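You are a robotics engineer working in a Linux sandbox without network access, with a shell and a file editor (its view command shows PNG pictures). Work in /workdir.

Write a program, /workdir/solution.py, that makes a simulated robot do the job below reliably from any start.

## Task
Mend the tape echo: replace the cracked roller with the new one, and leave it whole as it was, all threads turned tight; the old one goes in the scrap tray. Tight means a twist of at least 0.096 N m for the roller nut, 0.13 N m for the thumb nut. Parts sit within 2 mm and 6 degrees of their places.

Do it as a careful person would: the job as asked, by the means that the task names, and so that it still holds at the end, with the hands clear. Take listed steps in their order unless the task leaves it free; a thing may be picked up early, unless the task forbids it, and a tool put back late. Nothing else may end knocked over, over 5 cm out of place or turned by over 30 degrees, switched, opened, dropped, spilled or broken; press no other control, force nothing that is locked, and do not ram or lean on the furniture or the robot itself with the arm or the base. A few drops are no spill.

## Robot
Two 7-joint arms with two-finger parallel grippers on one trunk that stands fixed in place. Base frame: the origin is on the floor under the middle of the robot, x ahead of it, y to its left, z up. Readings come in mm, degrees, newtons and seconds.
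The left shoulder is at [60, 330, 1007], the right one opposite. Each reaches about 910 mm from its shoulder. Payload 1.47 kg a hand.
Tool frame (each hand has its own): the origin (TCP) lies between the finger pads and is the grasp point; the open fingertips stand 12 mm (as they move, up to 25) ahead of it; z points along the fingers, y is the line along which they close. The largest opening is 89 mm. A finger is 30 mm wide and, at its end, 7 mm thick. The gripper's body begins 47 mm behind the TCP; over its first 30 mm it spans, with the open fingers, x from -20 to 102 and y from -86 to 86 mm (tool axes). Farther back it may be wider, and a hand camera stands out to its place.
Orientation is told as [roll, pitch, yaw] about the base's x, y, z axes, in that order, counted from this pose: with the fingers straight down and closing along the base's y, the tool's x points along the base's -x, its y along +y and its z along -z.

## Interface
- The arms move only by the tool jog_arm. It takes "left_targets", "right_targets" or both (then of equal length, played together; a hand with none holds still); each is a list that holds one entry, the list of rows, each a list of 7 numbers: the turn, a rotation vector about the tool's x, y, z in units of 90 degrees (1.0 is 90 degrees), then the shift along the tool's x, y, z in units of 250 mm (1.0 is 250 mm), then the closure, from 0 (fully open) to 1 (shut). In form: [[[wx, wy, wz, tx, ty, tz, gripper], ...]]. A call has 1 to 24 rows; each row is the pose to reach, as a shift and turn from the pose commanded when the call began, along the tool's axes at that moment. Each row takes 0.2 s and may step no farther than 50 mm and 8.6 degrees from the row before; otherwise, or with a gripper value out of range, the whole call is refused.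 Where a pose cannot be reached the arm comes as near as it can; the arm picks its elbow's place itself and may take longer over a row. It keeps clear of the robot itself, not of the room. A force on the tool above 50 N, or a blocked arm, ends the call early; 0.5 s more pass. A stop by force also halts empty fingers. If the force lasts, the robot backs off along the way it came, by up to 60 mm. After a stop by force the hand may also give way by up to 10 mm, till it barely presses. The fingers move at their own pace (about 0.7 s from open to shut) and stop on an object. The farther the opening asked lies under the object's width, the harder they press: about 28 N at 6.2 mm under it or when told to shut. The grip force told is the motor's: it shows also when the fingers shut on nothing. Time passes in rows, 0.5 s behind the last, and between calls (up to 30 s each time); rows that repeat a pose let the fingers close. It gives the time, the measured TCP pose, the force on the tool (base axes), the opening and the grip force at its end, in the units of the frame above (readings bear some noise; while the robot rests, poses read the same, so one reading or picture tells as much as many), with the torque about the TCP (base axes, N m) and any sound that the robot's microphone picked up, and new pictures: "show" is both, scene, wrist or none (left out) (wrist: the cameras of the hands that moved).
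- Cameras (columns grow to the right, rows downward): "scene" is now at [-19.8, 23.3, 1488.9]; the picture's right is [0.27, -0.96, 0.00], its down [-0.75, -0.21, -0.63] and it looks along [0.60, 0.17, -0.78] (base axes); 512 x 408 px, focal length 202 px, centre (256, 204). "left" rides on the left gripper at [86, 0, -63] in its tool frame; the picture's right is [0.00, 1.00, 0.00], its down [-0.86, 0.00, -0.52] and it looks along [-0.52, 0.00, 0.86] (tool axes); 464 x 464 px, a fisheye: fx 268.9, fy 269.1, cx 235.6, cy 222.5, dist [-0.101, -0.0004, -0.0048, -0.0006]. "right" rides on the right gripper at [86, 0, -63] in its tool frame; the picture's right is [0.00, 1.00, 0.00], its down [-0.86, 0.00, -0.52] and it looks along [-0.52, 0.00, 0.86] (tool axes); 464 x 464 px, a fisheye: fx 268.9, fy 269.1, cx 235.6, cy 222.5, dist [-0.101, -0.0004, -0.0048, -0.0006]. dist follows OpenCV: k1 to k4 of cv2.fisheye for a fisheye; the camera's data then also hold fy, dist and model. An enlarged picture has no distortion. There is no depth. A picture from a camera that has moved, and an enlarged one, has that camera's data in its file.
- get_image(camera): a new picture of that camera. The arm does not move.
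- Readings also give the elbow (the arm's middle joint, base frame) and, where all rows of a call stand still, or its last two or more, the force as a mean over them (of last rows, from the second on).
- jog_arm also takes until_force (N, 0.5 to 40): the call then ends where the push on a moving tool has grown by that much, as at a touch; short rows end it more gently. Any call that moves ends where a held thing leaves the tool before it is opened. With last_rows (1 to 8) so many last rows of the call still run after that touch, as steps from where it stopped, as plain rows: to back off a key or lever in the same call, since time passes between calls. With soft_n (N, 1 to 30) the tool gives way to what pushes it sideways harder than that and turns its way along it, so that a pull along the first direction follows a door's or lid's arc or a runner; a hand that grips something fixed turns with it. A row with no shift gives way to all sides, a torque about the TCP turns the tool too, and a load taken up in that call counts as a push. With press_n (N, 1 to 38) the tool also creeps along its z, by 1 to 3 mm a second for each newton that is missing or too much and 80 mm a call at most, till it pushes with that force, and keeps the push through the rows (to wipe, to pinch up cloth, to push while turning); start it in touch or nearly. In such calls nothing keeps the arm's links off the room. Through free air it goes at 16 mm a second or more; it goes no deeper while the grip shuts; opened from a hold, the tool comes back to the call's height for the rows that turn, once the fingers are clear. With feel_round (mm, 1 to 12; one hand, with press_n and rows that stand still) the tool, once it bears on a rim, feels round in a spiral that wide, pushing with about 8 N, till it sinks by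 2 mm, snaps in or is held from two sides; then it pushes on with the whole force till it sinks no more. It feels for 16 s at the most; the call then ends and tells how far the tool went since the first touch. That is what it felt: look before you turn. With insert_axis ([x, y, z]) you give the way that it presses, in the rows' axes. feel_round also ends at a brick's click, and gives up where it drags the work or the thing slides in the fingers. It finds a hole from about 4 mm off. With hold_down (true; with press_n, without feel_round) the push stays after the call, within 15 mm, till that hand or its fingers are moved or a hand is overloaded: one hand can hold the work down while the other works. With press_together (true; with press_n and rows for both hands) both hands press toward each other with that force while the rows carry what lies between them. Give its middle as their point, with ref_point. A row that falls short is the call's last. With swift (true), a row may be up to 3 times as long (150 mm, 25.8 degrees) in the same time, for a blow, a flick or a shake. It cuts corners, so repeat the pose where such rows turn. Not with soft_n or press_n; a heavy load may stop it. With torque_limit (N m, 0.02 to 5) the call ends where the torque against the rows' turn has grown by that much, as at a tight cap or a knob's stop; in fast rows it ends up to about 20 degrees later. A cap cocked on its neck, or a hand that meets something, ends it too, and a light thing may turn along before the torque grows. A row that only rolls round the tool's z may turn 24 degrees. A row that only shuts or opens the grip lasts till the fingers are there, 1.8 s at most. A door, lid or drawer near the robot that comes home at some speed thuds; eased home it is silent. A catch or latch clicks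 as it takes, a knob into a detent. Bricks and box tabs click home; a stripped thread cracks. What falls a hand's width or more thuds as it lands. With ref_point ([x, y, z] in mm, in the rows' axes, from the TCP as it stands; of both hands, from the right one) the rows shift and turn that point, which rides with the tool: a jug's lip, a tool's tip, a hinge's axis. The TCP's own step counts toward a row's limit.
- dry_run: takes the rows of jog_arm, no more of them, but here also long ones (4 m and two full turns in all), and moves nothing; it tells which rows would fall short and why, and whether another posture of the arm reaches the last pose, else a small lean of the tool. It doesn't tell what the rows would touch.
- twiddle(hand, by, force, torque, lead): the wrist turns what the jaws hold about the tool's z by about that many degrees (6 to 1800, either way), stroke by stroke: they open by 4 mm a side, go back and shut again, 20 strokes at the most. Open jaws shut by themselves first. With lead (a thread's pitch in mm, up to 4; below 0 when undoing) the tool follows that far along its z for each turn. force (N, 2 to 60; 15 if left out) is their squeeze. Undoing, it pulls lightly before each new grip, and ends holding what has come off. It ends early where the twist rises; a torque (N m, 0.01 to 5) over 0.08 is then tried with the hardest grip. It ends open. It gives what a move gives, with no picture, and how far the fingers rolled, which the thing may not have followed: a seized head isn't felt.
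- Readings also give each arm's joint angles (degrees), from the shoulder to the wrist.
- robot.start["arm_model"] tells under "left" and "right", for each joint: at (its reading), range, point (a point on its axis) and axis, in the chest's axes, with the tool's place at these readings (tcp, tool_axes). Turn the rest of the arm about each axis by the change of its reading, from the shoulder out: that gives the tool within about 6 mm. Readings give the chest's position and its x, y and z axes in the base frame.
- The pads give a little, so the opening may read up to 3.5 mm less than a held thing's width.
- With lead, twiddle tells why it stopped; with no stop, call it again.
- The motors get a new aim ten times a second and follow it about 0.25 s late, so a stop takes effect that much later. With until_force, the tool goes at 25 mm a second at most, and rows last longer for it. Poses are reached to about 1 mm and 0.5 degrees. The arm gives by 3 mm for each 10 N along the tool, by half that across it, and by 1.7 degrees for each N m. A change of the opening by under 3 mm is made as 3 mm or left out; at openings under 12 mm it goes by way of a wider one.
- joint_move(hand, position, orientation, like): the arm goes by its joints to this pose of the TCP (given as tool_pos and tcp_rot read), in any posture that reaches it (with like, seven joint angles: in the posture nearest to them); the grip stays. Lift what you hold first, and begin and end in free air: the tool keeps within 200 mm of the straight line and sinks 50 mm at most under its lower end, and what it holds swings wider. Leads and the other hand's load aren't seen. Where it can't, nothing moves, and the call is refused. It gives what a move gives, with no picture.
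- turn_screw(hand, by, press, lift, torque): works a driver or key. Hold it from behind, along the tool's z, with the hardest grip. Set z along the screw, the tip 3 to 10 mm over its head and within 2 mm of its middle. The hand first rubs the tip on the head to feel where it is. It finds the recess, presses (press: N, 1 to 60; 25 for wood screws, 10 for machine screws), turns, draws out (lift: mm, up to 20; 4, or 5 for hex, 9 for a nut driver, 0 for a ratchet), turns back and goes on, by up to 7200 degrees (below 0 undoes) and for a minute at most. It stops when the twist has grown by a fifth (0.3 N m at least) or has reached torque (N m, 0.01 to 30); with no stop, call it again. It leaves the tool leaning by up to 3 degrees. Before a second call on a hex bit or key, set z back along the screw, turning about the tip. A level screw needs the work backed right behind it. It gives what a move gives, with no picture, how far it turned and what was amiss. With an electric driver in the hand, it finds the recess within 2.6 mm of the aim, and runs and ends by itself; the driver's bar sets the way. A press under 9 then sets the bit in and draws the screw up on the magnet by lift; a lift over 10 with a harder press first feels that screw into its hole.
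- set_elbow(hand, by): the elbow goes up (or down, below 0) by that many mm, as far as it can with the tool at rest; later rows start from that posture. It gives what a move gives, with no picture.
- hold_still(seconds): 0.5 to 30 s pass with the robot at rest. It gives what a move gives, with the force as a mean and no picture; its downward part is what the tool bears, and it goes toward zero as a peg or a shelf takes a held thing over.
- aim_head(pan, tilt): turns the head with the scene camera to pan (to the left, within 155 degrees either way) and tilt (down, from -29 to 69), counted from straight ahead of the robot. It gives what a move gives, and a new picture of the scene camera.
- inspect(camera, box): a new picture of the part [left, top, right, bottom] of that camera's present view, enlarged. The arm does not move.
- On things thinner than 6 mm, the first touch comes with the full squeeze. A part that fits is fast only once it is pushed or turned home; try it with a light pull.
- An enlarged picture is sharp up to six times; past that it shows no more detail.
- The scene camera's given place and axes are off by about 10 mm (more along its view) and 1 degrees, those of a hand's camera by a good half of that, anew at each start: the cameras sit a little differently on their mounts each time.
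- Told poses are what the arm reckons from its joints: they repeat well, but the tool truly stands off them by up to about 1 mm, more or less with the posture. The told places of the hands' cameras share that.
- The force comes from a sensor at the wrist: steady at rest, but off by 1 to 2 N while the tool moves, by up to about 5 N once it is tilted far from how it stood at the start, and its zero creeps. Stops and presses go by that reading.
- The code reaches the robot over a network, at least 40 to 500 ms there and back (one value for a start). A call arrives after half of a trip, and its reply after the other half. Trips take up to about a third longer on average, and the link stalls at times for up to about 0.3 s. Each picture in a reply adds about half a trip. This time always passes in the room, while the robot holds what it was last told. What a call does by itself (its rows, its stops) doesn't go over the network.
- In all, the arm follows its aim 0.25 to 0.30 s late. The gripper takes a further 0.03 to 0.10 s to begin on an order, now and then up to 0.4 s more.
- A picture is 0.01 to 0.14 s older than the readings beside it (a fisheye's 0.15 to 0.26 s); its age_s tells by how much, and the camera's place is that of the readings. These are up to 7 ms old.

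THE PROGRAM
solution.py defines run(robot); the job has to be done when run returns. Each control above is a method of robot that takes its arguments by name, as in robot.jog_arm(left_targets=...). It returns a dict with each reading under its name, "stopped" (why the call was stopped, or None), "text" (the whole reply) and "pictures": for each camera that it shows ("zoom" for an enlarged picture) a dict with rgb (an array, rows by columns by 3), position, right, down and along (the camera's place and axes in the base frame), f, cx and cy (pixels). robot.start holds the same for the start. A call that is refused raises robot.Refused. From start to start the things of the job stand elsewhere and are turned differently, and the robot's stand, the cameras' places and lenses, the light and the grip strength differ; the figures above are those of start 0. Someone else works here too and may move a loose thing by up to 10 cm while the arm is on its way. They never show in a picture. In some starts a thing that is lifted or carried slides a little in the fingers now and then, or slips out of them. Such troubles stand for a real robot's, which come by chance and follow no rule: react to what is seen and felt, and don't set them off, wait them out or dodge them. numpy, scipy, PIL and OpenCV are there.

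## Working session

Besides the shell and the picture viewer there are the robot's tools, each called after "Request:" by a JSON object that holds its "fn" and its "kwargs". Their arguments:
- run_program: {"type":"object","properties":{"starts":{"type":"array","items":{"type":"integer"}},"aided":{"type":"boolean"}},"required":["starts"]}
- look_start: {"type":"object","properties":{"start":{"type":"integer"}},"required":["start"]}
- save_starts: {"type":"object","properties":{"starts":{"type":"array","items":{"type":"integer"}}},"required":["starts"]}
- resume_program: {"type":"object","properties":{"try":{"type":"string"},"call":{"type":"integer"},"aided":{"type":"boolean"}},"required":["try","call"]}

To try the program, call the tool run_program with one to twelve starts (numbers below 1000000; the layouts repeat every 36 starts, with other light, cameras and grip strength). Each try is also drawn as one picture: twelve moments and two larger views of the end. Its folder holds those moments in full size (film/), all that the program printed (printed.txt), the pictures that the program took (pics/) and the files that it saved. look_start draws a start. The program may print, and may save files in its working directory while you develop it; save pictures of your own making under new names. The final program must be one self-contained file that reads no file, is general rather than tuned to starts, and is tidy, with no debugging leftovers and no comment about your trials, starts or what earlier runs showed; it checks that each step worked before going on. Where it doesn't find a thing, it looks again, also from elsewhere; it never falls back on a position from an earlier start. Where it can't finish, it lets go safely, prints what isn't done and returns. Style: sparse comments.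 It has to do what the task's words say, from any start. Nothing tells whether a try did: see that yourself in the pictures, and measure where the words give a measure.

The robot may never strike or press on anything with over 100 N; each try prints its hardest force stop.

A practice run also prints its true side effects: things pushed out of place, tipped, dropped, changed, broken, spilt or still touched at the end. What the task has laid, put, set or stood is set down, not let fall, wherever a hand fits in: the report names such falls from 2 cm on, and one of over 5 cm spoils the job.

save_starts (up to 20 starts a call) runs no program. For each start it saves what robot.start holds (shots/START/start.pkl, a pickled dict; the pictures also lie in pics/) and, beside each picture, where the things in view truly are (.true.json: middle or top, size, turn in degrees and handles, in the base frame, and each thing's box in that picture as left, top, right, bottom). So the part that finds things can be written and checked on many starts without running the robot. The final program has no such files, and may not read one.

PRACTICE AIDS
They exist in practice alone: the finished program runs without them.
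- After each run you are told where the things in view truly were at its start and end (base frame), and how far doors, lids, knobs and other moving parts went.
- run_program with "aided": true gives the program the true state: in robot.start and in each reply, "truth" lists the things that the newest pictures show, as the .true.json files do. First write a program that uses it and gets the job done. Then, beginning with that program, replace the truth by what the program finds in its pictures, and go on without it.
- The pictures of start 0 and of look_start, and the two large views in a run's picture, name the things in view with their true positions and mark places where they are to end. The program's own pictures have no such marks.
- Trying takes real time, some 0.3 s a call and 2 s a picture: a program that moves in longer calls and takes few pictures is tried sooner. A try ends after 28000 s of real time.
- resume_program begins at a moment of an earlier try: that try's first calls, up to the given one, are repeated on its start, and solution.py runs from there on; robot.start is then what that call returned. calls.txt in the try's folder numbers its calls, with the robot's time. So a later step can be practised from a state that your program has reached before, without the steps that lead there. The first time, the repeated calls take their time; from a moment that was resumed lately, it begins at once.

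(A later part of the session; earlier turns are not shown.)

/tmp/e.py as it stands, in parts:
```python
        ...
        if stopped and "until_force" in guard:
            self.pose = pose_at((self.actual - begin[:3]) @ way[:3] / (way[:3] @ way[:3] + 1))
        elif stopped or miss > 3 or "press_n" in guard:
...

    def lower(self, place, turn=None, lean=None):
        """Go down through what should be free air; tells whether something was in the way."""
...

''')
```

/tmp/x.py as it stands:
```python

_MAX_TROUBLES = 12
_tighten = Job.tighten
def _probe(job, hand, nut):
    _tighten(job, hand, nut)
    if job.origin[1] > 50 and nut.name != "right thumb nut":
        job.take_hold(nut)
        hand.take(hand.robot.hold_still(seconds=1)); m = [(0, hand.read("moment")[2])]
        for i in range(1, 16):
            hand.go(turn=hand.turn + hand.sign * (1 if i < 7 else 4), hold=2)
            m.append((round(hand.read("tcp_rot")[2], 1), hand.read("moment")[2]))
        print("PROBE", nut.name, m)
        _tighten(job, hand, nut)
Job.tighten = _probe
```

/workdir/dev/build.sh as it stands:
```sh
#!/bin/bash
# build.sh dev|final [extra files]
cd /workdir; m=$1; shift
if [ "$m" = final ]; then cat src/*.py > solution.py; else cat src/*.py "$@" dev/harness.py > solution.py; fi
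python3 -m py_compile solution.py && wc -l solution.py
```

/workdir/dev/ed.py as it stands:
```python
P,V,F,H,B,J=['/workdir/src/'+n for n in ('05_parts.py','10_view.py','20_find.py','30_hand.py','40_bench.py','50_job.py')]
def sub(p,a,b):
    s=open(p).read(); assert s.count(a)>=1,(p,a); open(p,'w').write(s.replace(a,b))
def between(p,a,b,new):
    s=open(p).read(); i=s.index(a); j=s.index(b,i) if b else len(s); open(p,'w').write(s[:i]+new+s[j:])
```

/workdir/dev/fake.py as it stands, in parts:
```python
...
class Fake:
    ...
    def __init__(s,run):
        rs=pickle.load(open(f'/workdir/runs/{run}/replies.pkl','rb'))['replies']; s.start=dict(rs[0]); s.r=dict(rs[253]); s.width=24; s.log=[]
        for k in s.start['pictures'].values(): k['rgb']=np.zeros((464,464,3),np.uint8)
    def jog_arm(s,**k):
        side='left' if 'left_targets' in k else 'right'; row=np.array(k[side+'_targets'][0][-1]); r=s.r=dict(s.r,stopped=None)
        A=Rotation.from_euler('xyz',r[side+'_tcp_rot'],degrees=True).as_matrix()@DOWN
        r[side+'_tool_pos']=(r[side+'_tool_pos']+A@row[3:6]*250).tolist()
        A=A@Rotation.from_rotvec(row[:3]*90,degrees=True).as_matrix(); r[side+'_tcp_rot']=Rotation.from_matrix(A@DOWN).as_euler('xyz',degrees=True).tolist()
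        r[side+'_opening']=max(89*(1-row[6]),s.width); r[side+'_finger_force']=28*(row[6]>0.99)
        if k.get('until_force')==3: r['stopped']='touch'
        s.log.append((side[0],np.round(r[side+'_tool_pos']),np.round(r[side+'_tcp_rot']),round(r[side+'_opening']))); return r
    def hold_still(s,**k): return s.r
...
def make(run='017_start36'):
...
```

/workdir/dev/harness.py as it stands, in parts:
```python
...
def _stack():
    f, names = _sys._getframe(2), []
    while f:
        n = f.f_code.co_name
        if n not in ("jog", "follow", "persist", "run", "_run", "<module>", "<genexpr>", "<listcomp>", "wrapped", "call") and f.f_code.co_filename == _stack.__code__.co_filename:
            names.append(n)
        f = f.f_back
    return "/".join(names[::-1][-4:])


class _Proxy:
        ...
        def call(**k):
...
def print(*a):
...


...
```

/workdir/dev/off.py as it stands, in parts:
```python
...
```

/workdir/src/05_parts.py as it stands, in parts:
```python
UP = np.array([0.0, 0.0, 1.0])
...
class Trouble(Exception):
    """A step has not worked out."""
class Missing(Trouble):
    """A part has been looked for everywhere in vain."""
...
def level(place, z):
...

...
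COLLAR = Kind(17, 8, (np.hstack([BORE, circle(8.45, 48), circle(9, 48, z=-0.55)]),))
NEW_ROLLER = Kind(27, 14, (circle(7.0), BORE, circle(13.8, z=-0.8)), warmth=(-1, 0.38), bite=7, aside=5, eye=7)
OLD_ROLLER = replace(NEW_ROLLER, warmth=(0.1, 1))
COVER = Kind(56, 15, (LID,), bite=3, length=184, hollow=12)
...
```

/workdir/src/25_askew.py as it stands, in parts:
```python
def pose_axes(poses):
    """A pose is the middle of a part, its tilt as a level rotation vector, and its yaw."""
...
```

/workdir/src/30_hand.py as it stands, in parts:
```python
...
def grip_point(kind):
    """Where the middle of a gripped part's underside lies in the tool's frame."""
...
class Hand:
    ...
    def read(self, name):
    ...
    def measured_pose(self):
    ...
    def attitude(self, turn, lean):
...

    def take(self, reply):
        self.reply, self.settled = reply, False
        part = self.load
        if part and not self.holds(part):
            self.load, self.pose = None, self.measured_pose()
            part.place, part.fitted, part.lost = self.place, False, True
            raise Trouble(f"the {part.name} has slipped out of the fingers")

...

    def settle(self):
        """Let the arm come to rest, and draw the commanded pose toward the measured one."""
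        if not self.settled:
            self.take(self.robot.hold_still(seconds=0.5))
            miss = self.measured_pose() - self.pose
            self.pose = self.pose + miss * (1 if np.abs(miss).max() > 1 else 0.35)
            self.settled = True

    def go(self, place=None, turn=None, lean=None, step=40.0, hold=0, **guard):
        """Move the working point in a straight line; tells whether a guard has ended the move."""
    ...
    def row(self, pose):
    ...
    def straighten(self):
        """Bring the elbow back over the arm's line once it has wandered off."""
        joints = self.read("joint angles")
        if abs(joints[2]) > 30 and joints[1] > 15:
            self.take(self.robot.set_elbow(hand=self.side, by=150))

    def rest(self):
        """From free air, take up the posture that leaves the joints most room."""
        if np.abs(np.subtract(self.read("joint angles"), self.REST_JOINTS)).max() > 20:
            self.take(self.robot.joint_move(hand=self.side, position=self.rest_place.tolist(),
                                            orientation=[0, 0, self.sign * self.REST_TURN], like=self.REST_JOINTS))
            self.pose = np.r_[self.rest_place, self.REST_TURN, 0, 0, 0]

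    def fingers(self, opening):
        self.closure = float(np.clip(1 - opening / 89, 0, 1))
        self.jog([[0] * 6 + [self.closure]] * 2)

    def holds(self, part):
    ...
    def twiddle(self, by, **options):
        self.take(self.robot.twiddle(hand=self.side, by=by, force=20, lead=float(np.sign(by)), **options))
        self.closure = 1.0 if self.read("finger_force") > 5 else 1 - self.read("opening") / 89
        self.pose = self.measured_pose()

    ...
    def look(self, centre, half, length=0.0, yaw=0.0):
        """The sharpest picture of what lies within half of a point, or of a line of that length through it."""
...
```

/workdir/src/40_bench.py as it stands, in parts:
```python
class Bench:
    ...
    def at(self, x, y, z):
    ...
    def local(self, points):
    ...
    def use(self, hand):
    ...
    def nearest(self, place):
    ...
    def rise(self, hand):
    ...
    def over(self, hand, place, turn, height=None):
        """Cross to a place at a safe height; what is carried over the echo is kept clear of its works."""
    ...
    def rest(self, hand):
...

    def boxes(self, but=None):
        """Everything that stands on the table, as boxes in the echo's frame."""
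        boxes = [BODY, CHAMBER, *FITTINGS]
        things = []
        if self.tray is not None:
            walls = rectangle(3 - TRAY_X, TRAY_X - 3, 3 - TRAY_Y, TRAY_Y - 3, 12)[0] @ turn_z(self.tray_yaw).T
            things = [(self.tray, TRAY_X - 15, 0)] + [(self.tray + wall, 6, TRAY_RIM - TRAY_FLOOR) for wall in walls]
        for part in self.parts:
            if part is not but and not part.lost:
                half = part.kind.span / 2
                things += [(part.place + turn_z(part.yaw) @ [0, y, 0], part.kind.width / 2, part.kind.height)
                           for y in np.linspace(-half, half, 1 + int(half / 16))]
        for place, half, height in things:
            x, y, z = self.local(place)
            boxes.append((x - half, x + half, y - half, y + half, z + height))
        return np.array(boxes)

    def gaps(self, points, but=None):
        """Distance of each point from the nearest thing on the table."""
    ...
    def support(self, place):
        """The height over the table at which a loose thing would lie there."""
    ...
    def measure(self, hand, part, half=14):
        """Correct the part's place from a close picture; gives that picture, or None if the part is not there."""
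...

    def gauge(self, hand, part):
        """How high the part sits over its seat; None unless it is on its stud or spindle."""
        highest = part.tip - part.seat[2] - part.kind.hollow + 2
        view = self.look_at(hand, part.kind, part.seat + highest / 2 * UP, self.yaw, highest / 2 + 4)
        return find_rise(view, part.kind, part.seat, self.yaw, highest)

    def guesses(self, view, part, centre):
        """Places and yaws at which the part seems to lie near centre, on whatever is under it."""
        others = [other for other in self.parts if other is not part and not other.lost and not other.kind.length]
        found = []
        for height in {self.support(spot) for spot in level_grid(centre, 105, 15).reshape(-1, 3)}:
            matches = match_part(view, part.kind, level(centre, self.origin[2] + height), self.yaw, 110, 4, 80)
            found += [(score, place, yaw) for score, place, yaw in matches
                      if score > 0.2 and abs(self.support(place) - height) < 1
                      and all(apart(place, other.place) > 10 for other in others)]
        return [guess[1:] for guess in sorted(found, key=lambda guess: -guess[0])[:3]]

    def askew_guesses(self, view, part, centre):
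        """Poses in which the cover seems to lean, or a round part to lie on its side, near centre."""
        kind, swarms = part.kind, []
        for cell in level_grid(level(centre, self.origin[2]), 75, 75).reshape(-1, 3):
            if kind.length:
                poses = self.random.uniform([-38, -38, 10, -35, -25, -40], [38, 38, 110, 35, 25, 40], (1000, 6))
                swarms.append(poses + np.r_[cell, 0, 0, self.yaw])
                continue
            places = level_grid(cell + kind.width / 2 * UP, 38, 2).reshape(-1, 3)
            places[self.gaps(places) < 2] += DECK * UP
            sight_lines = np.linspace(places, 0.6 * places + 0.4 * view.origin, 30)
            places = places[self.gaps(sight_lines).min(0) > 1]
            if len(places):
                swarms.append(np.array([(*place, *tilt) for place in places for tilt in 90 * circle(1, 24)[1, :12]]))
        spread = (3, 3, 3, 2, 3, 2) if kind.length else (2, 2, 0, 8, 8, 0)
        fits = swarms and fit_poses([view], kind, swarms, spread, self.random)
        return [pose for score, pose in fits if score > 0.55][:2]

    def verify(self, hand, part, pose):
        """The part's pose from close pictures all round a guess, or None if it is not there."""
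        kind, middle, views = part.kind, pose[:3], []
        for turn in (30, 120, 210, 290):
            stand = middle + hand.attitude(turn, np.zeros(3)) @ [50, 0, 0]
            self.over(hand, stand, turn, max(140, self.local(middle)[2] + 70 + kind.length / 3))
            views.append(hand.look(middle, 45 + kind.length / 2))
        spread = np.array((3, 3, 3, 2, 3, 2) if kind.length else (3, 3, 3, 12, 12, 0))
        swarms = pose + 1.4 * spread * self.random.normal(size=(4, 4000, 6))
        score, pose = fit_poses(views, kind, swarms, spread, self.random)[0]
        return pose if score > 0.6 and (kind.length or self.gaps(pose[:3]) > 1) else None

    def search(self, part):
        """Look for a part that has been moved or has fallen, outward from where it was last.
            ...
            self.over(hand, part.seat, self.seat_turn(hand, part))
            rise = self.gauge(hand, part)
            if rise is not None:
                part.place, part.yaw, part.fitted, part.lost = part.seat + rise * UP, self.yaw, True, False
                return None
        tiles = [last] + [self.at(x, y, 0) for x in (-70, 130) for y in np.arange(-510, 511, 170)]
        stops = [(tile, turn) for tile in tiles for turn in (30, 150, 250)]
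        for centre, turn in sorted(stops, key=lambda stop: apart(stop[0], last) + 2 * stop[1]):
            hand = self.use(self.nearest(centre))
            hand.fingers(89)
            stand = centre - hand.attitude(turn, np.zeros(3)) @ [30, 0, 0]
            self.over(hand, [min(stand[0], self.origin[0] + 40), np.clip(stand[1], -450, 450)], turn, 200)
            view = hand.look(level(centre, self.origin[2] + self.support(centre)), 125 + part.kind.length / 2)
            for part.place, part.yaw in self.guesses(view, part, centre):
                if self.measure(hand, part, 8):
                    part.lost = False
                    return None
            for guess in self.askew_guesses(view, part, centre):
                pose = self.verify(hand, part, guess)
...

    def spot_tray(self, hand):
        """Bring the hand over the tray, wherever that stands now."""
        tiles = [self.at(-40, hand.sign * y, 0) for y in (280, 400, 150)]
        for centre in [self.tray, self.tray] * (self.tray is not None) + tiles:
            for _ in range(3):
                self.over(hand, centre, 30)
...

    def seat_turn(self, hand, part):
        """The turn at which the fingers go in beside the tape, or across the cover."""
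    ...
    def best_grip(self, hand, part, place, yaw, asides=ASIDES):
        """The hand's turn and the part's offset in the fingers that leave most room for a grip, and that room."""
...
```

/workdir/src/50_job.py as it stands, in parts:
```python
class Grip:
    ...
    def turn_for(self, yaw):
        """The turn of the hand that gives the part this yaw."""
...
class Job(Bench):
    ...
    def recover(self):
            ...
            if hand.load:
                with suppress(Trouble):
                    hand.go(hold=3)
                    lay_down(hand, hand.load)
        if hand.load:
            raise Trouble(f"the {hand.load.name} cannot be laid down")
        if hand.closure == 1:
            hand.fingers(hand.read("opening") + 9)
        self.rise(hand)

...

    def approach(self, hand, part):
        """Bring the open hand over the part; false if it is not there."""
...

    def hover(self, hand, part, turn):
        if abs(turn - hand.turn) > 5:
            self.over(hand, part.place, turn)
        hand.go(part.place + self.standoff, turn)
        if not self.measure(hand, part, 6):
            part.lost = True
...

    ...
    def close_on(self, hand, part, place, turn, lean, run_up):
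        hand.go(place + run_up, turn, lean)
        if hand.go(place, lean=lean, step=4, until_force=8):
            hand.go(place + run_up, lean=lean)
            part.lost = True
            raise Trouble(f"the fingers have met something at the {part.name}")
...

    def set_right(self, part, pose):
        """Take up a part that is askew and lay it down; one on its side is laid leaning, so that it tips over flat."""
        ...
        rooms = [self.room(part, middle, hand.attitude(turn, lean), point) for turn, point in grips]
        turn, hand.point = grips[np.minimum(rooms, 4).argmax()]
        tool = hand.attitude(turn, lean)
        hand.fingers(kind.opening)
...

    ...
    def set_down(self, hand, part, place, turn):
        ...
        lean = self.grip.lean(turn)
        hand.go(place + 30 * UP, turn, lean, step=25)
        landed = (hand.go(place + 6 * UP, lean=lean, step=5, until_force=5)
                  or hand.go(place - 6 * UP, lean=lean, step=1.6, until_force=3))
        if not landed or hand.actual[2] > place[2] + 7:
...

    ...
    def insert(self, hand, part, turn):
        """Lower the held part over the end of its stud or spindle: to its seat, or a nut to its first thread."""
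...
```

```bash
cd /workdir; sed -i 's/way\[:3\] + 1))/way[:3] + 1e-6))/' /tmp/e.py; cat >> /tmp/e.py <<'E'
between(H,'''    def take(self, reply):''','''    def settle(self):''','''    def call(self, control, **arguments):
        """Give the robot an order, and see that the load is still in the fingers afterwards."""
        try:
            self.reply, self.settled = control(**arguments), False
        except self.robot.Refused as refusal:
            raise Trouble(f"the {self.side} arm cannot do as told ({refusal})") from refusal
        part = self.load
        if part and not self.holds(part):
            self.load, self.pose = None, self.measured_pose()
            part.place, part.fitted, part.lost = self.place, False, True
            raise Trouble(f"the {part.name} has slipped out of the fingers")

    def jog(self, rows, **options):
        self.call(self.robot.jog_arm, **{f"{self.side}_targets": [np.array(rows).tolist()]}, **options)

''')
sub(H,'self.take(self.robot.hold_still(seconds=0.5))','self.call(self.robot.hold_still, seconds=0.5)')
sub(H,'self.take(self.robot.set_elbow(hand=self.side, by=150))','self.call(self.robot.set_elbow, hand=self.side, by=150)')
between(H,'''            self.take(self.robot.joint_move(''','''    def fingers(''','''            with suppress(Trouble):
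                self.call(self.robot.joint_move, hand=self.side, position=self.rest_place.tolist(),
                          orientation=[0, 0, self.sign * self.REST_TURN], like=self.REST_JOINTS)
            self.pose = self.measured_pose()

''')
sub(H,'self.take(self.robot.twiddle(hand=self.side, by=by, force=20, lead=float(np.sign(by)), **options))','self.call(self.robot.twiddle, hand=self.side, by=by, force=20, lead=float(np.sign(by)), **options)')

# approach moves to the bench
s=open(J).read(); i=s.index('    def approach(self'); j=s.index('    def hover(self'); open(J,'w').write(s[:i]+s[j:])
sub(B,'''    def gauge(self, hand, part):''','''    def approach(self, hand, part, half=14):
        """Bring the open hand over the part; false if it is not there."""
        hand.point = grip_point(part.kind)
        self.rise(hand)
        hand.fingers(part.kind.opening)
        turn = self.seat_turn(hand, part) if part.fitted else self.best_grip(hand, part, part.place, part.yaw)[0]
        self.over(hand, part.place, turn + np.sign(150 - turn) * 25 * (self.attempt % 3))
        return self.measure(hand, part, half)

    def gauge(self, hand, part):''')
sub(B,'''    def boxes(self, but=None):''','''    def peer(self, hand, place, turn, height):
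        """Bring the open hand, for a look, as near over a place as it safely gets."""
        if abs(hand.read("joint angles")[2]) > 40:
            self.rest(hand)
        x, y, _ = self.local(place)
        away = level(self.at(x, np.clip(y, -450, 450), 0) - hand.shoulder, 0)
        reach = np.linalg.norm(away)
        self.rise(hand)
        hand.fingers(89)
        self.over(hand, hand.shoulder + away * np.clip(reach, 400, 700) / reach, turn, height)

    def within_reach(self, place):
        x, y, _ = self.local(place)
        return x < 175 and abs(y) < 560

    def boxes(self, but=None):''')
sub(B,'if score > 0.2 and abs(self.support(place) - height) < 1\n','if score > 0.2 and abs(self.support(place) - height) < 1 and self.within_reach(place)\n')
sub(B,'return [pose for score, pose in fits if score > 0.55][:2]','return [pose for score, pose in fits if score > 0.55 and self.within_reach(pose[:3])][:2]')
sub(B,'''            self.over(hand, stand, turn, max(140,''','''            self.peer(hand, stand, turn, max(140,''')
sub(B,'''        return pose if score > 0.6 and (kind.length or self.gaps(pose[:3]) > 1) else None
''','''        possible = kind.length or (self.gaps(pose[:3]) > 1 and abs(pose_axes(pose)[2, 2]) < 0.98)
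        return pose if score > 0.6 and possible else None

    def scan(self, part, centre, turn):
        """Look for a lost part near centre; gives its pose if it is found askew."""
        hand = self.use(self.nearest(centre))
        self.peer(hand, centre - hand.attitude(turn, np.zeros(3)) @ [30, 0, 0], turn, 200)
        view = hand.look(level(centre, self.origin[2] + self.support(centre)), 125 + part.kind.length / 2)
        for part.place, part.yaw in self.guesses(view, part, centre):
            if self.measure(hand, part, 8) and self.approach(hand, part, 5):
                part.lost = False
                return None
        for guess in self.askew_guesses(view, part, centre):
            pose = self.verify(hand, part, guess)
            if pose is not None:
                part.place = pose[:3]
                return pose
        return None
''')
between(B,'''            hand = self.use(self.nearest(centre))
            hand.fingers(89)
            stand =''','''    def spot_tray(''','''            with suppress(Trouble):
                pose = self.scan(part, centre, turn)
                if pose is not None or not part.lost:
                    return pose
        part.place = last
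        raise Missing(f"the {part.name} is nowhere to be seen")

''')
sub(J,'''        hand.go(part.place + self.standoff, turn)
        if not self.measure(hand, part, 6):''','''        if hand.lower(part.place + self.standoff, turn) or not self.measure(hand, part, 6):''')
sub(J,'''        hand.go(place + run_up, turn, lean)
        if hand.go(place, lean=lean, step=4, until_force=8):
            hand.go(place + run_up, lean=lean)
''','''        if hand.lower(place + run_up, turn, lean) or hand.go(place, lean=lean, step=4, until_force=8):
            hand.go(hand.place + run_up, lean=hand.lean)
''')
sub(J,'''        turn, hand.point = grips[np.minimum(rooms, 4).argmax()]
''','''        if max(rooms) < 0.5:
            raise Trouble(f"the fingers have no room beside the {part.name}")
        turn, hand.point = grips[np.minimum(rooms, 4).argmax()]
''')
sub(J,'''        hand.go(place + 30 * UP, turn, lean, step=25)
        landed = (hand.go(place + 6 * UP, lean=lean, step=5, until_force=5)
''','''        landed = (hand.lower(place + 30 * UP, turn, lean)
                  or hand.go(place + 6 * UP, lean=lean, step=5, until_force=5)
''')
sub(P,'warmth=(-1, 0.38)','warmth=(-1, 0.3)')
sub(P,'warmth=(0.1, 1)','warmth=(0.13, 1)')
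E
python3 /tmp/e.py && grep -n "take(" src/*.py; sed -i 's/"jog", "follow"/"jog", "lower", "follow"/' dev/harness.py; dev/build.sh dev; awk 'length>120' src/*.py
```

```text
1510 solution.py
                self.insert(hand, part, self.grip.turn_for(self.yaw) if part.kind.length else self.seat_turn(hand, part))
```

```bash
cd /workdir; cat > /tmp/e.py <<'E'
exec(open('/workdir/dev/ed.py').read())
sub(J,'''                self.insert(hand, part, self.grip.turn_for(self.yaw) if part.kind.length else self.seat_turn(hand, part))
''','''                turn = self.grip.turn_for(self.yaw) if part.kind.length else self.seat_turn(hand, part)
                self.insert(hand, part, turn)
''')
E
python3 /tmp/e.py; echo '_MAX_TROUBLES = 25' > /tmp/x.py; dev/build.sh dev /tmp/x.py
cat > /tmp/t.py <<'E'
exec(open('/workdir/dev/fake.py').read())
f,job=make('019_start76')
p=job.parts[0]; p.lost=True
try: job.search(p)
except Missing as e: print(e)
L=np.array([job.local(l[1]) for l in f.log]); print(len(L), L.min(0).round(), L.max(0).round())
h=job.hands[0]; job.use(h); p=job.parts[2]
job.set_right(p,np.r_[job.at(-90,200,30),20,0,0]) if 0 else None
E
time python3 /tmp/t.py
```

```text
1512 solution.pyTraceback (most recent call last):
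  File "/tmp/t.py", line 4, in <module>
    try: job.search(p)
         ~~~~~~~~~~^^^
  File "<string>", line 894, in search
  File "<string>", line 864, in scan
  File "<string>", line 667, in peer
  File "<string>", line 444, in read
KeyError: 'left_joint angles'

real	0m0.475s
user	0m0.561s
sys	0m0.062s
```

```bash
cd /workdir; sed -i "s/s.r=dict(rs\[253\])/s.r=dict(next(r for r in rs[251:] if 'left_joint angles' in r and 'right_joint angles' in r))/" dev/fake.py
python3 - <<'E'
import re
s=open('/workdir/dev/fake.py').read()
s=s.replace("        if k.get('until_force')==3","        r[side+'_joint angles']=list(r[side+'_joint angles']); r[side+'_joint angles'][6]+=-row[2]*90*(1 if side=='left' else -1)\n        if k.get('until_force')==3")
open('/workdir/dev/fake.py','w').write(s)
E
time python3 /tmp/t.py
```

```text
the left thumb nut is nowhere to be seen
121 [-125. -450.  159.] [120. 452. 267.]
real	1m17.658s
user	1m12.158s
sys	0m5.685s
```

Request:
{"fn": "run_program", "kwargs": {"starts": [43,45,47,48,50,51,52,53,55,72,73,74], "aided": true}}

```text
start 43: the program ran to its end; ended at 1770 s after 500 calls; force stops 0; side effects: none; picture: runs/020_start43/film.png
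truly, at the start (base frame, mm): new roller middle [530.0, -260.0, 747.0], turned 117.0 degrees; head cover middle [640.0, -70.0, 831.0], turned -90.0 degrees; thumb nut middle [640.0, 5.0, 845.0], turned -90.0 degrees; thumb nut middle [640.0, -145.0, 845.0], turned -90.0 degrees; echo scrap top [655.0, 210.0, 744.0], turned -90.0 degrees; scrap tray middle [655.0, 210.0, 752.0], turned -90.0 degrees
truly, at the end (base frame, mm): head cover middle [641.0, -69.0, 831.0], turned -90.0 degrees; thumb nut middle [640.0, 5.0, 845.0], turned -24.0 degrees; thumb nut middle [640.0, -145.0, 845.0], turned -113.0 degrees; cracked roller middle [657.0, 210.0, 751.0], turned 116.0 degrees; echo scrap top [655.0, 210.0, 744.0], turned -90.0 degrees; scrap tray middle [655.0, 210.0, 752.0], turned -90.0 degrees; tape echo middle [680.0, -70.0, 793.0], turned -90.0 degrees
#136 t595 Trouble: the right thumb nut has slipped out of the fingers.
#500 t1770 The roller is replaced and the echo is closed.
calls 500 sim 1769.8 real 2358

start 45: the program ran to its end; ended at 1864 s after 532 calls; force stops 0; side effects: none; picture: runs/020_start45/film.png
truly, at the start (base frame, mm): new roller middle [683.0, -323.0, 747.0], turned -63.0 degrees; head cover middle [640.0, -20.0, 831.0], turned -90.0 degrees; thumb nut middle [640.0, 55.0, 845.0], turned -90.0 degrees; thumb nut middle [640.0, -95.0, 845.0], turned -90.0 degrees; echo scrap top [655.0, 260.0, 744.0], turned -90.0 degrees; tape echo middle [679.0, -20.0, 793.0], turned -90.0 degrees
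truly, at the end (base frame, mm): head cover middle [641.0, -19.0, 831.0], turned -90.0 degrees; thumb nut middle [640.0, 55.0, 845.0], turned -6.0 degrees; thumb nut middle [640.0, -95.0, 845.0], turned -136.0 degrees; cracked roller middle [656.0, 259.0, 751.0], turned 120.0 degrees; echo scrap top [655.0, 260.0, 744.0], turned -90.0 degrees; scrap tray middle [655.0, 260.0, 752.0], turned -90.0 degrees; tape echo middle [680.0, -20.0, 793.0], turned -90.0 degrees
#73 t139 Trouble: the fingers may have touched down beside a thumb nut.
#532 t1864 The roller is replaced and the echo is closed.
calls 532 sim 1863.8 real 2304

start 47: the program ran to its end; ended at 1665 s after 466 calls; force stops 0; side effects: none; picture: runs/020_start47/film.png
truly, at the start (base frame, mm): new roller middle [529.0, -166.0, 747.0], turned 8.0 degrees; head cover middle [640.0, 80.0, 831.0], turned -90.0 degrees; thumb nut middle [640.0, 155.0, 845.0], turned -90.0 degrees; thumb nut middle [640.0, 5.0, 845.0], turned -90.0 degrees; echo scrap top [655.0, 360.0, 744.0], turned -90.0 degrees; scrap tray middle [655.0, 360.0, 752.0], turned -90.0 degrees; tape echo middle [679.0, 80.0, 793.0], turned -90.0 degrees
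truly, at the end (base frame, mm): head cover middle [640.0, 80.0, 831.0], turned -90.0 degrees; thumb nut middle [640.0, 155.0, 845.0], turned 171.0 degrees; thumb nut middle [640.0, 5.0, 845.0], turned 7.0 degrees; cracked roller middle [656.0, 362.0, 751.0], turned 120.0 degrees; echo scrap top [655.0, 360.0, 744.0], turned -90.0 degrees; scrap tray middle [655.0, 360.0, 752.0], turned -90.0 degrees; tape echo middle [680.0, 80.0, 793.0], turned -90.0 degrees
#466 t1664 The roller is replaced and the echo is closed.
calls 466 sim 1664.5 real 2285

start 48: the program ran to its end; ended at 1611 s after 505 calls; force stops 0; side effects: none; picture: runs/020_start48/film.png
truly, at the start (base frame, mm): new roller middle [641.0, -292.0, 747.0], turned 70.0 degrees; head cover middle [640.0, -70.0, 831.0], turned -90.0 degrees; thumb nut middle [640.0, 5.0, 845.0], turned -90.0 degrees; thumb nut middle [640.0, -145.0, 845.0], turned -90.0 degrees; echo scrap top [655.0, 210.0, 744.0], turned -90.0 degrees; scrap tray middle [655.0, 210.0, 752.0], turned -90.0 degrees; tape echo middle [679.0, -70.0, 793.0], turned -90.0 degrees
truly, at the end (base frame, mm): spacer collar middle [640.0, -95.0, 818.0], turned -90.0 degrees; head cover middle [640.0, -70.0, 831.0], turned -90.0 degrees; thumb nut middle [640.0, 5.0, 845.0], turned -12.0 degrees; thumb nut middle [640.0, -145.0, 845.0], turned -128.0 degrees; cracked roller middle [658.0, 212.0, 751.0], turned 120.0 degrees; echo scrap top [655.0, 210.0, 744.0], turned -90.0 degrees; scrap tray middle [655.0, 210.0, 752.0], turned -90.0 degrees; tape echo middle [680.0, -70.0, 793.0], turned -90.0 degrees
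#505 t1611 The roller is replaced and the echo is closed.
calls 505 sim 1611.2 real 2203

start 50: the program ran to its end; ended at 1837 s after 514 calls; force stops 0; side effects: none; picture: runs/020_start50/film.png
truly, at the start (base frame, mm): new roller middle [554.0, -268.0, 747.0], turned -137.0 degrees; head cover middle [640.0, 80.0, 831.0], turned -90.0 degrees; thumb nut middle [640.0, 155.0, 845.0], turned -90.0 degrees; thumb nut middle [640.0, 5.0, 845.0], turned -90.0 degrees; echo scrap top [655.0, 360.0, 744.0], turned -90.0 degrees; tape echo middle [679.0, 80.0, 793.0], turned -90.0 degrees; scrap tray middle [655.0, 360.0, 752.0], turned -90.0 degrees
truly, at the end (base frame, mm): new roller middle [640.0, 55.0, 807.0], turned 83.0 degrees; head cover middle [641.0, 79.0, 831.0], turned -90.0 degrees; thumb nut middle [640.0, 155.0, 845.0], turned 55.0 degrees; thumb nut middle [640.0, 5.0, 845.0], turned 5.0 degrees; cracked roller middle [655.0, 359.0, 751.0], turned 120.0 degrees; echo scrap top [655.0, 360.0, 744.0], turned -90.0 degrees; scrap tray middle [655.0, 360.0, 752.0], turned -90.0 degrees; tape echo middle [679.0, 80.0, 793.0], turned -90.0 degrees
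#457 t1615 Trouble: the left thumb nut is no longer where it was.
#514 t1837 The roller is replaced and the echo is closed.
calls 514 sim 1837.1 real 2311

start 51: the program ran to its end; ended at 1999 s after 515 calls; force stops 0; side effects: none; picture: runs/020_start51/film.png
truly, at the start (base frame, mm): new roller middle [780.0, -181.0, 747.0], turned -141.0 degrees; head cover middle [640.0, 80.0, 831.0], turned -90.0 degrees; thumb nut middle [640.0, 155.0, 845.0], turned -90.0 degrees; thumb nut middle [640.0, 5.0, 845.0], turned -90.0 degrees; echo scrap top [655.0, 360.0, 744.0], turned -90.0 degrees; scrap tray middle [655.0, 360.0, 752.0], turned -90.0 degrees
truly, at the end (base frame, mm): head cover middle [641.0, 80.0, 831.0], turned -90.0 degrees; thumb nut middle [640.0, 155.0, 845.0], turned 13.0 degrees; thumb nut middle [640.0, 5.0, 845.0], turned 5.0 degrees; cracked roller middle [655.0, 359.0, 751.0], turned 120.0 degrees; echo scrap top [655.0, 360.0, 744.0], turned -90.0 degrees; scrap tray middle [655.0, 360.0, 752.0], turned -90.0 degrees; tape echo middle [680.0, 80.0, 793.0], turned -90.0 degrees
#184 t864 Trouble: the roller nut has slipped out of the fingers.
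#515 t1999 The roller is replaced and the echo is closed.
calls 515 sim 1998.9 real 2633

start 52: the program ran to its end; ended at 1839 s after 512 calls; force stops 0; side effects: none; picture: runs/020_start52/film.png
truly, at the start (base frame, mm): new roller middle [566.0, -172.0, 747.0], turned -101.0 degrees; head cover middle [640.0, 30.0, 831.0], turned -90.0 degrees; thumb nut middle [640.0, 105.0, 845.0], turned -90.0 degrees; thumb nut middle [640.0, -45.0, 845.0], turned -90.0 degrees; echo scrap top [655.0, 310.0, 744.0], turned -90.0 degrees; tape echo middle [679.0, 30.0, 793.0], turned -90.0 degrees
truly, at the end (base frame, mm): head cover middle [640.0, 29.0, 831.0], turned -90.0 degrees; thumb nut middle [640.0, 105.0, 845.0], turned -5.0 degrees; thumb nut middle [640.0, -45.0, 845.0], turned -147.0 degrees; cracked roller middle [654.0, 308.0, 751.0], turned 120.0 degrees; echo scrap top [655.0, 310.0, 744.0], turned -90.0 degrees; scrap tray middle [655.0, 310.0, 752.0], turned -90.0 degrees; tape echo middle [679.0, 30.0, 793.0], turned -90.0 degrees
#512 t1839 The roller is replaced and the echo is closed.
calls 512 sim 1838.8 real 2391

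start 53: the program ran to its end; ended at 1823 s after 541 calls; force stops 0; side effects: none; picture: runs/020_start53/film.png
truly, at the start (base frame, mm): new roller middle [655.0, -313.0, 747.0], turned 108.0 degrees; head cover middle [640.0, -70.0, 831.0], turned -90.0 degrees; thumb nut middle [640.0, 5.0, 845.0], turned -90.0 degrees; thumb nut middle [640.0, -145.0, 845.0], turned -90.0 degrees; echo scrap top [655.0, 210.0, 744.0], turned -90.0 degrees
truly, at the end (base frame, mm): spacer collar middle [640.0, -95.0, 818.0], turned -90.0 degrees; head cover middle [640.0, -69.0, 831.0], turned -90.0 degrees; thumb nut middle [640.0, 5.0, 845.0], turned 7.0 degrees; thumb nut middle [640.0, -145.0, 845.0], turned -132.0 degrees; cracked roller middle [656.0, 211.0, 751.0], turned 120.0 degrees; echo scrap top [655.0, 210.0, 744.0], turned -90.0 degrees; scrap tray middle [655.0, 210.0, 752.0], turned -90.0 degrees; tape echo middle [679.0, -70.0, 793.0], turned -90.0 degrees
#388 t1296 Trouble: the head cover is no longer where it was.
#412 t1335 Trouble: the head cover has slipped out of the fingers.
#541 t1823 The roller is replaced and the echo is closed.
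calls 541 sim 1822.9 real 2270

start 55: the program ran to its end; ended at 1759 s after 574 calls; force stops 0; side effects: none; picture: runs/020_start55/film.png
truly, at the start (base frame, mm): new roller middle [761.0, -434.0, 747.0], turned 49.0 degrees; head cover middle [640.0, -120.0, 831.0], turned -90.0 degrees; thumb nut middle [640.0, -45.0, 845.0], turned -90.0 degrees; thumb nut middle [640.0, -195.0, 845.0], turned -90.0 degrees; echo scrap top [655.0, 160.0, 744.0], turned -90.0 degrees; tape echo middle [679.0, -120.0, 793.0], turned -90.0 degrees; scrap tray middle [655.0, 160.0, 752.0], turned -90.0 degrees
truly, at the end (base frame, mm): head cover middle [640.0, -119.0, 831.0], turned -90.0 degrees; thumb nut middle [640.0, -45.0, 845.0], turned 175.0 degrees; thumb nut middle [640.0, -195.0, 845.0], turned -130.0 degrees; cracked roller middle [655.0, 158.0, 751.0], turned 120.0 degrees; echo scrap top [655.0, 160.0, 744.0], turned -90.0 degrees; scrap tray middle [655.0, 160.0, 752.0], turned -90.0 degrees; tape echo middle [680.0, -120.0, 793.0], turned -90.0 degrees
#106 t327 Trouble: the left thumb nut has slipped out of the fingers.
#320 t998 Trouble: the new roller has slipped out of the fingers.
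#574 t1759 The roller is replaced and the echo is closed.
calls 574 sim 1759.0 real 2246

start 72: the program ran to its end; ended at 1839 s after 505 calls; force stops 0; side effects: none; picture: runs/020_start72/film.png
truly, at the start (base frame, mm): new roller middle [567.0, -128.0, 747.0], turned 37.0 degrees; head cover middle [640.0, 80.0, 831.0], turned -90.0 degrees; thumb nut middle [640.0, 155.0, 845.0], turned -90.0 degrees; thumb nut middle [640.0, 5.0, 845.0], turned -90.0 degrees; echo scrap top [655.0, 360.0, 744.0], turned -90.0 degrees; scrap tray middle [655.0, 360.0, 752.0], turned -90.0 degrees
truly, at the end (base frame, mm): head cover middle [641.0, 80.0, 831.0], turned -90.0 degrees; thumb nut middle [640.0, 155.0, 845.0], turned 2.0 degrees; thumb nut middle [640.0, 5.0, 845.0], turned 1.0 degrees; cracked roller middle [657.0, 362.0, 751.0], turned 121.0 degrees; echo scrap top [655.0, 360.0, 744.0], turned -90.0 degrees; scrap tray middle [655.0, 360.0, 752.0], turned -90.0 degrees; tape echo middle [680.0, 80.0, 793.0], turned -90.0 degrees
#184 t860 Trouble: the roller nut has slipped out of the fingers.
#255 t1042 Trouble: the cracked roller has slipped out of the fingers.
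#505 t1838 The roller is replaced and the echo is closed.
calls 505 sim 1838.5 real 2452

start 73: the program ran to its end; ended at 1684 s after 498 calls; force stops 0; side effects: none; picture: runs/020_start73/film.png
truly, at the start (base frame, mm): new roller middle [634.0, -318.0, 747.0], turned -104.0 degrees; head cover middle [640.0, -70.0, 831.0], turned -90.0 degrees; thumb nut middle [640.0, 5.0, 845.0], turned -90.0 degrees; thumb nut middle [640.0, -145.0, 845.0], turned -90.0 degrees; echo scrap top [655.0, 210.0, 744.0], turned -90.0 degrees; scrap tray middle [655.0, 210.0, 752.0], turned -90.0 degrees
truly, at the end (base frame, mm): head cover middle [640.0, -70.0, 831.0], turned -90.0 degrees; thumb nut middle [640.0, 5.0, 845.0], turned 6.0 degrees; thumb nut middle [640.0, -145.0, 845.0], turned -123.0 degrees; cracked roller middle [658.0, 209.0, 751.0], turned 120.0 degrees; echo scrap top [655.0, 210.0, 744.0], turned -90.0 degrees; scrap tray middle [655.0, 210.0, 752.0], turned -90.0 degrees; tape echo middle [680.0, -70.0, 793.0], turned -90.0 degrees
#498 t1684 The roller is replaced and the echo is closed.
calls 498 sim 1683.7 real 2187

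start 74: the program ran to its end; ended at 1836 s after 503 calls; force stops 0; side effects: none; picture: runs/020_start74/film.png
truly, at the start (base frame, mm): new roller middle [614.0, -218.0, 747.0], turned -166.0 degrees; head cover middle [640.0, -20.0, 831.0], turned -90.0 degrees; thumb nut middle [640.0, 55.0, 845.0], turned -90.0 degrees; thumb nut middle [640.0, -95.0, 845.0], turned -90.0 degrees; echo scrap top [655.0, 260.0, 744.0], turned -90.0 degrees; scrap tray middle [655.0, 260.0, 752.0], turned -90.0 degrees; tape echo middle [679.0, -20.0, 793.0], turned -90.0 degrees
truly, at the end (base frame, mm): head cover middle [639.0, -20.0, 831.0], turned -90.0 degrees; thumb nut middle [640.0, 55.0, 845.0], turned 5.0 degrees; thumb nut middle [640.0, -95.0, 845.0], turned -137.0 degrees; cracked roller middle [658.0, 263.0, 751.0], turned 120.0 degrees; echo scrap top [655.0, 260.0, 744.0], turned -90.0 degrees; scrap tray middle [655.0, 260.0, 752.0], turned -90.0 degrees; tape echo middle [680.0, -20.0, 793.0], turned -90.0 degrees
#503 t1835 The roller is replaced and the echo is closed.
calls 503 sim 1835.4 real 2413
```

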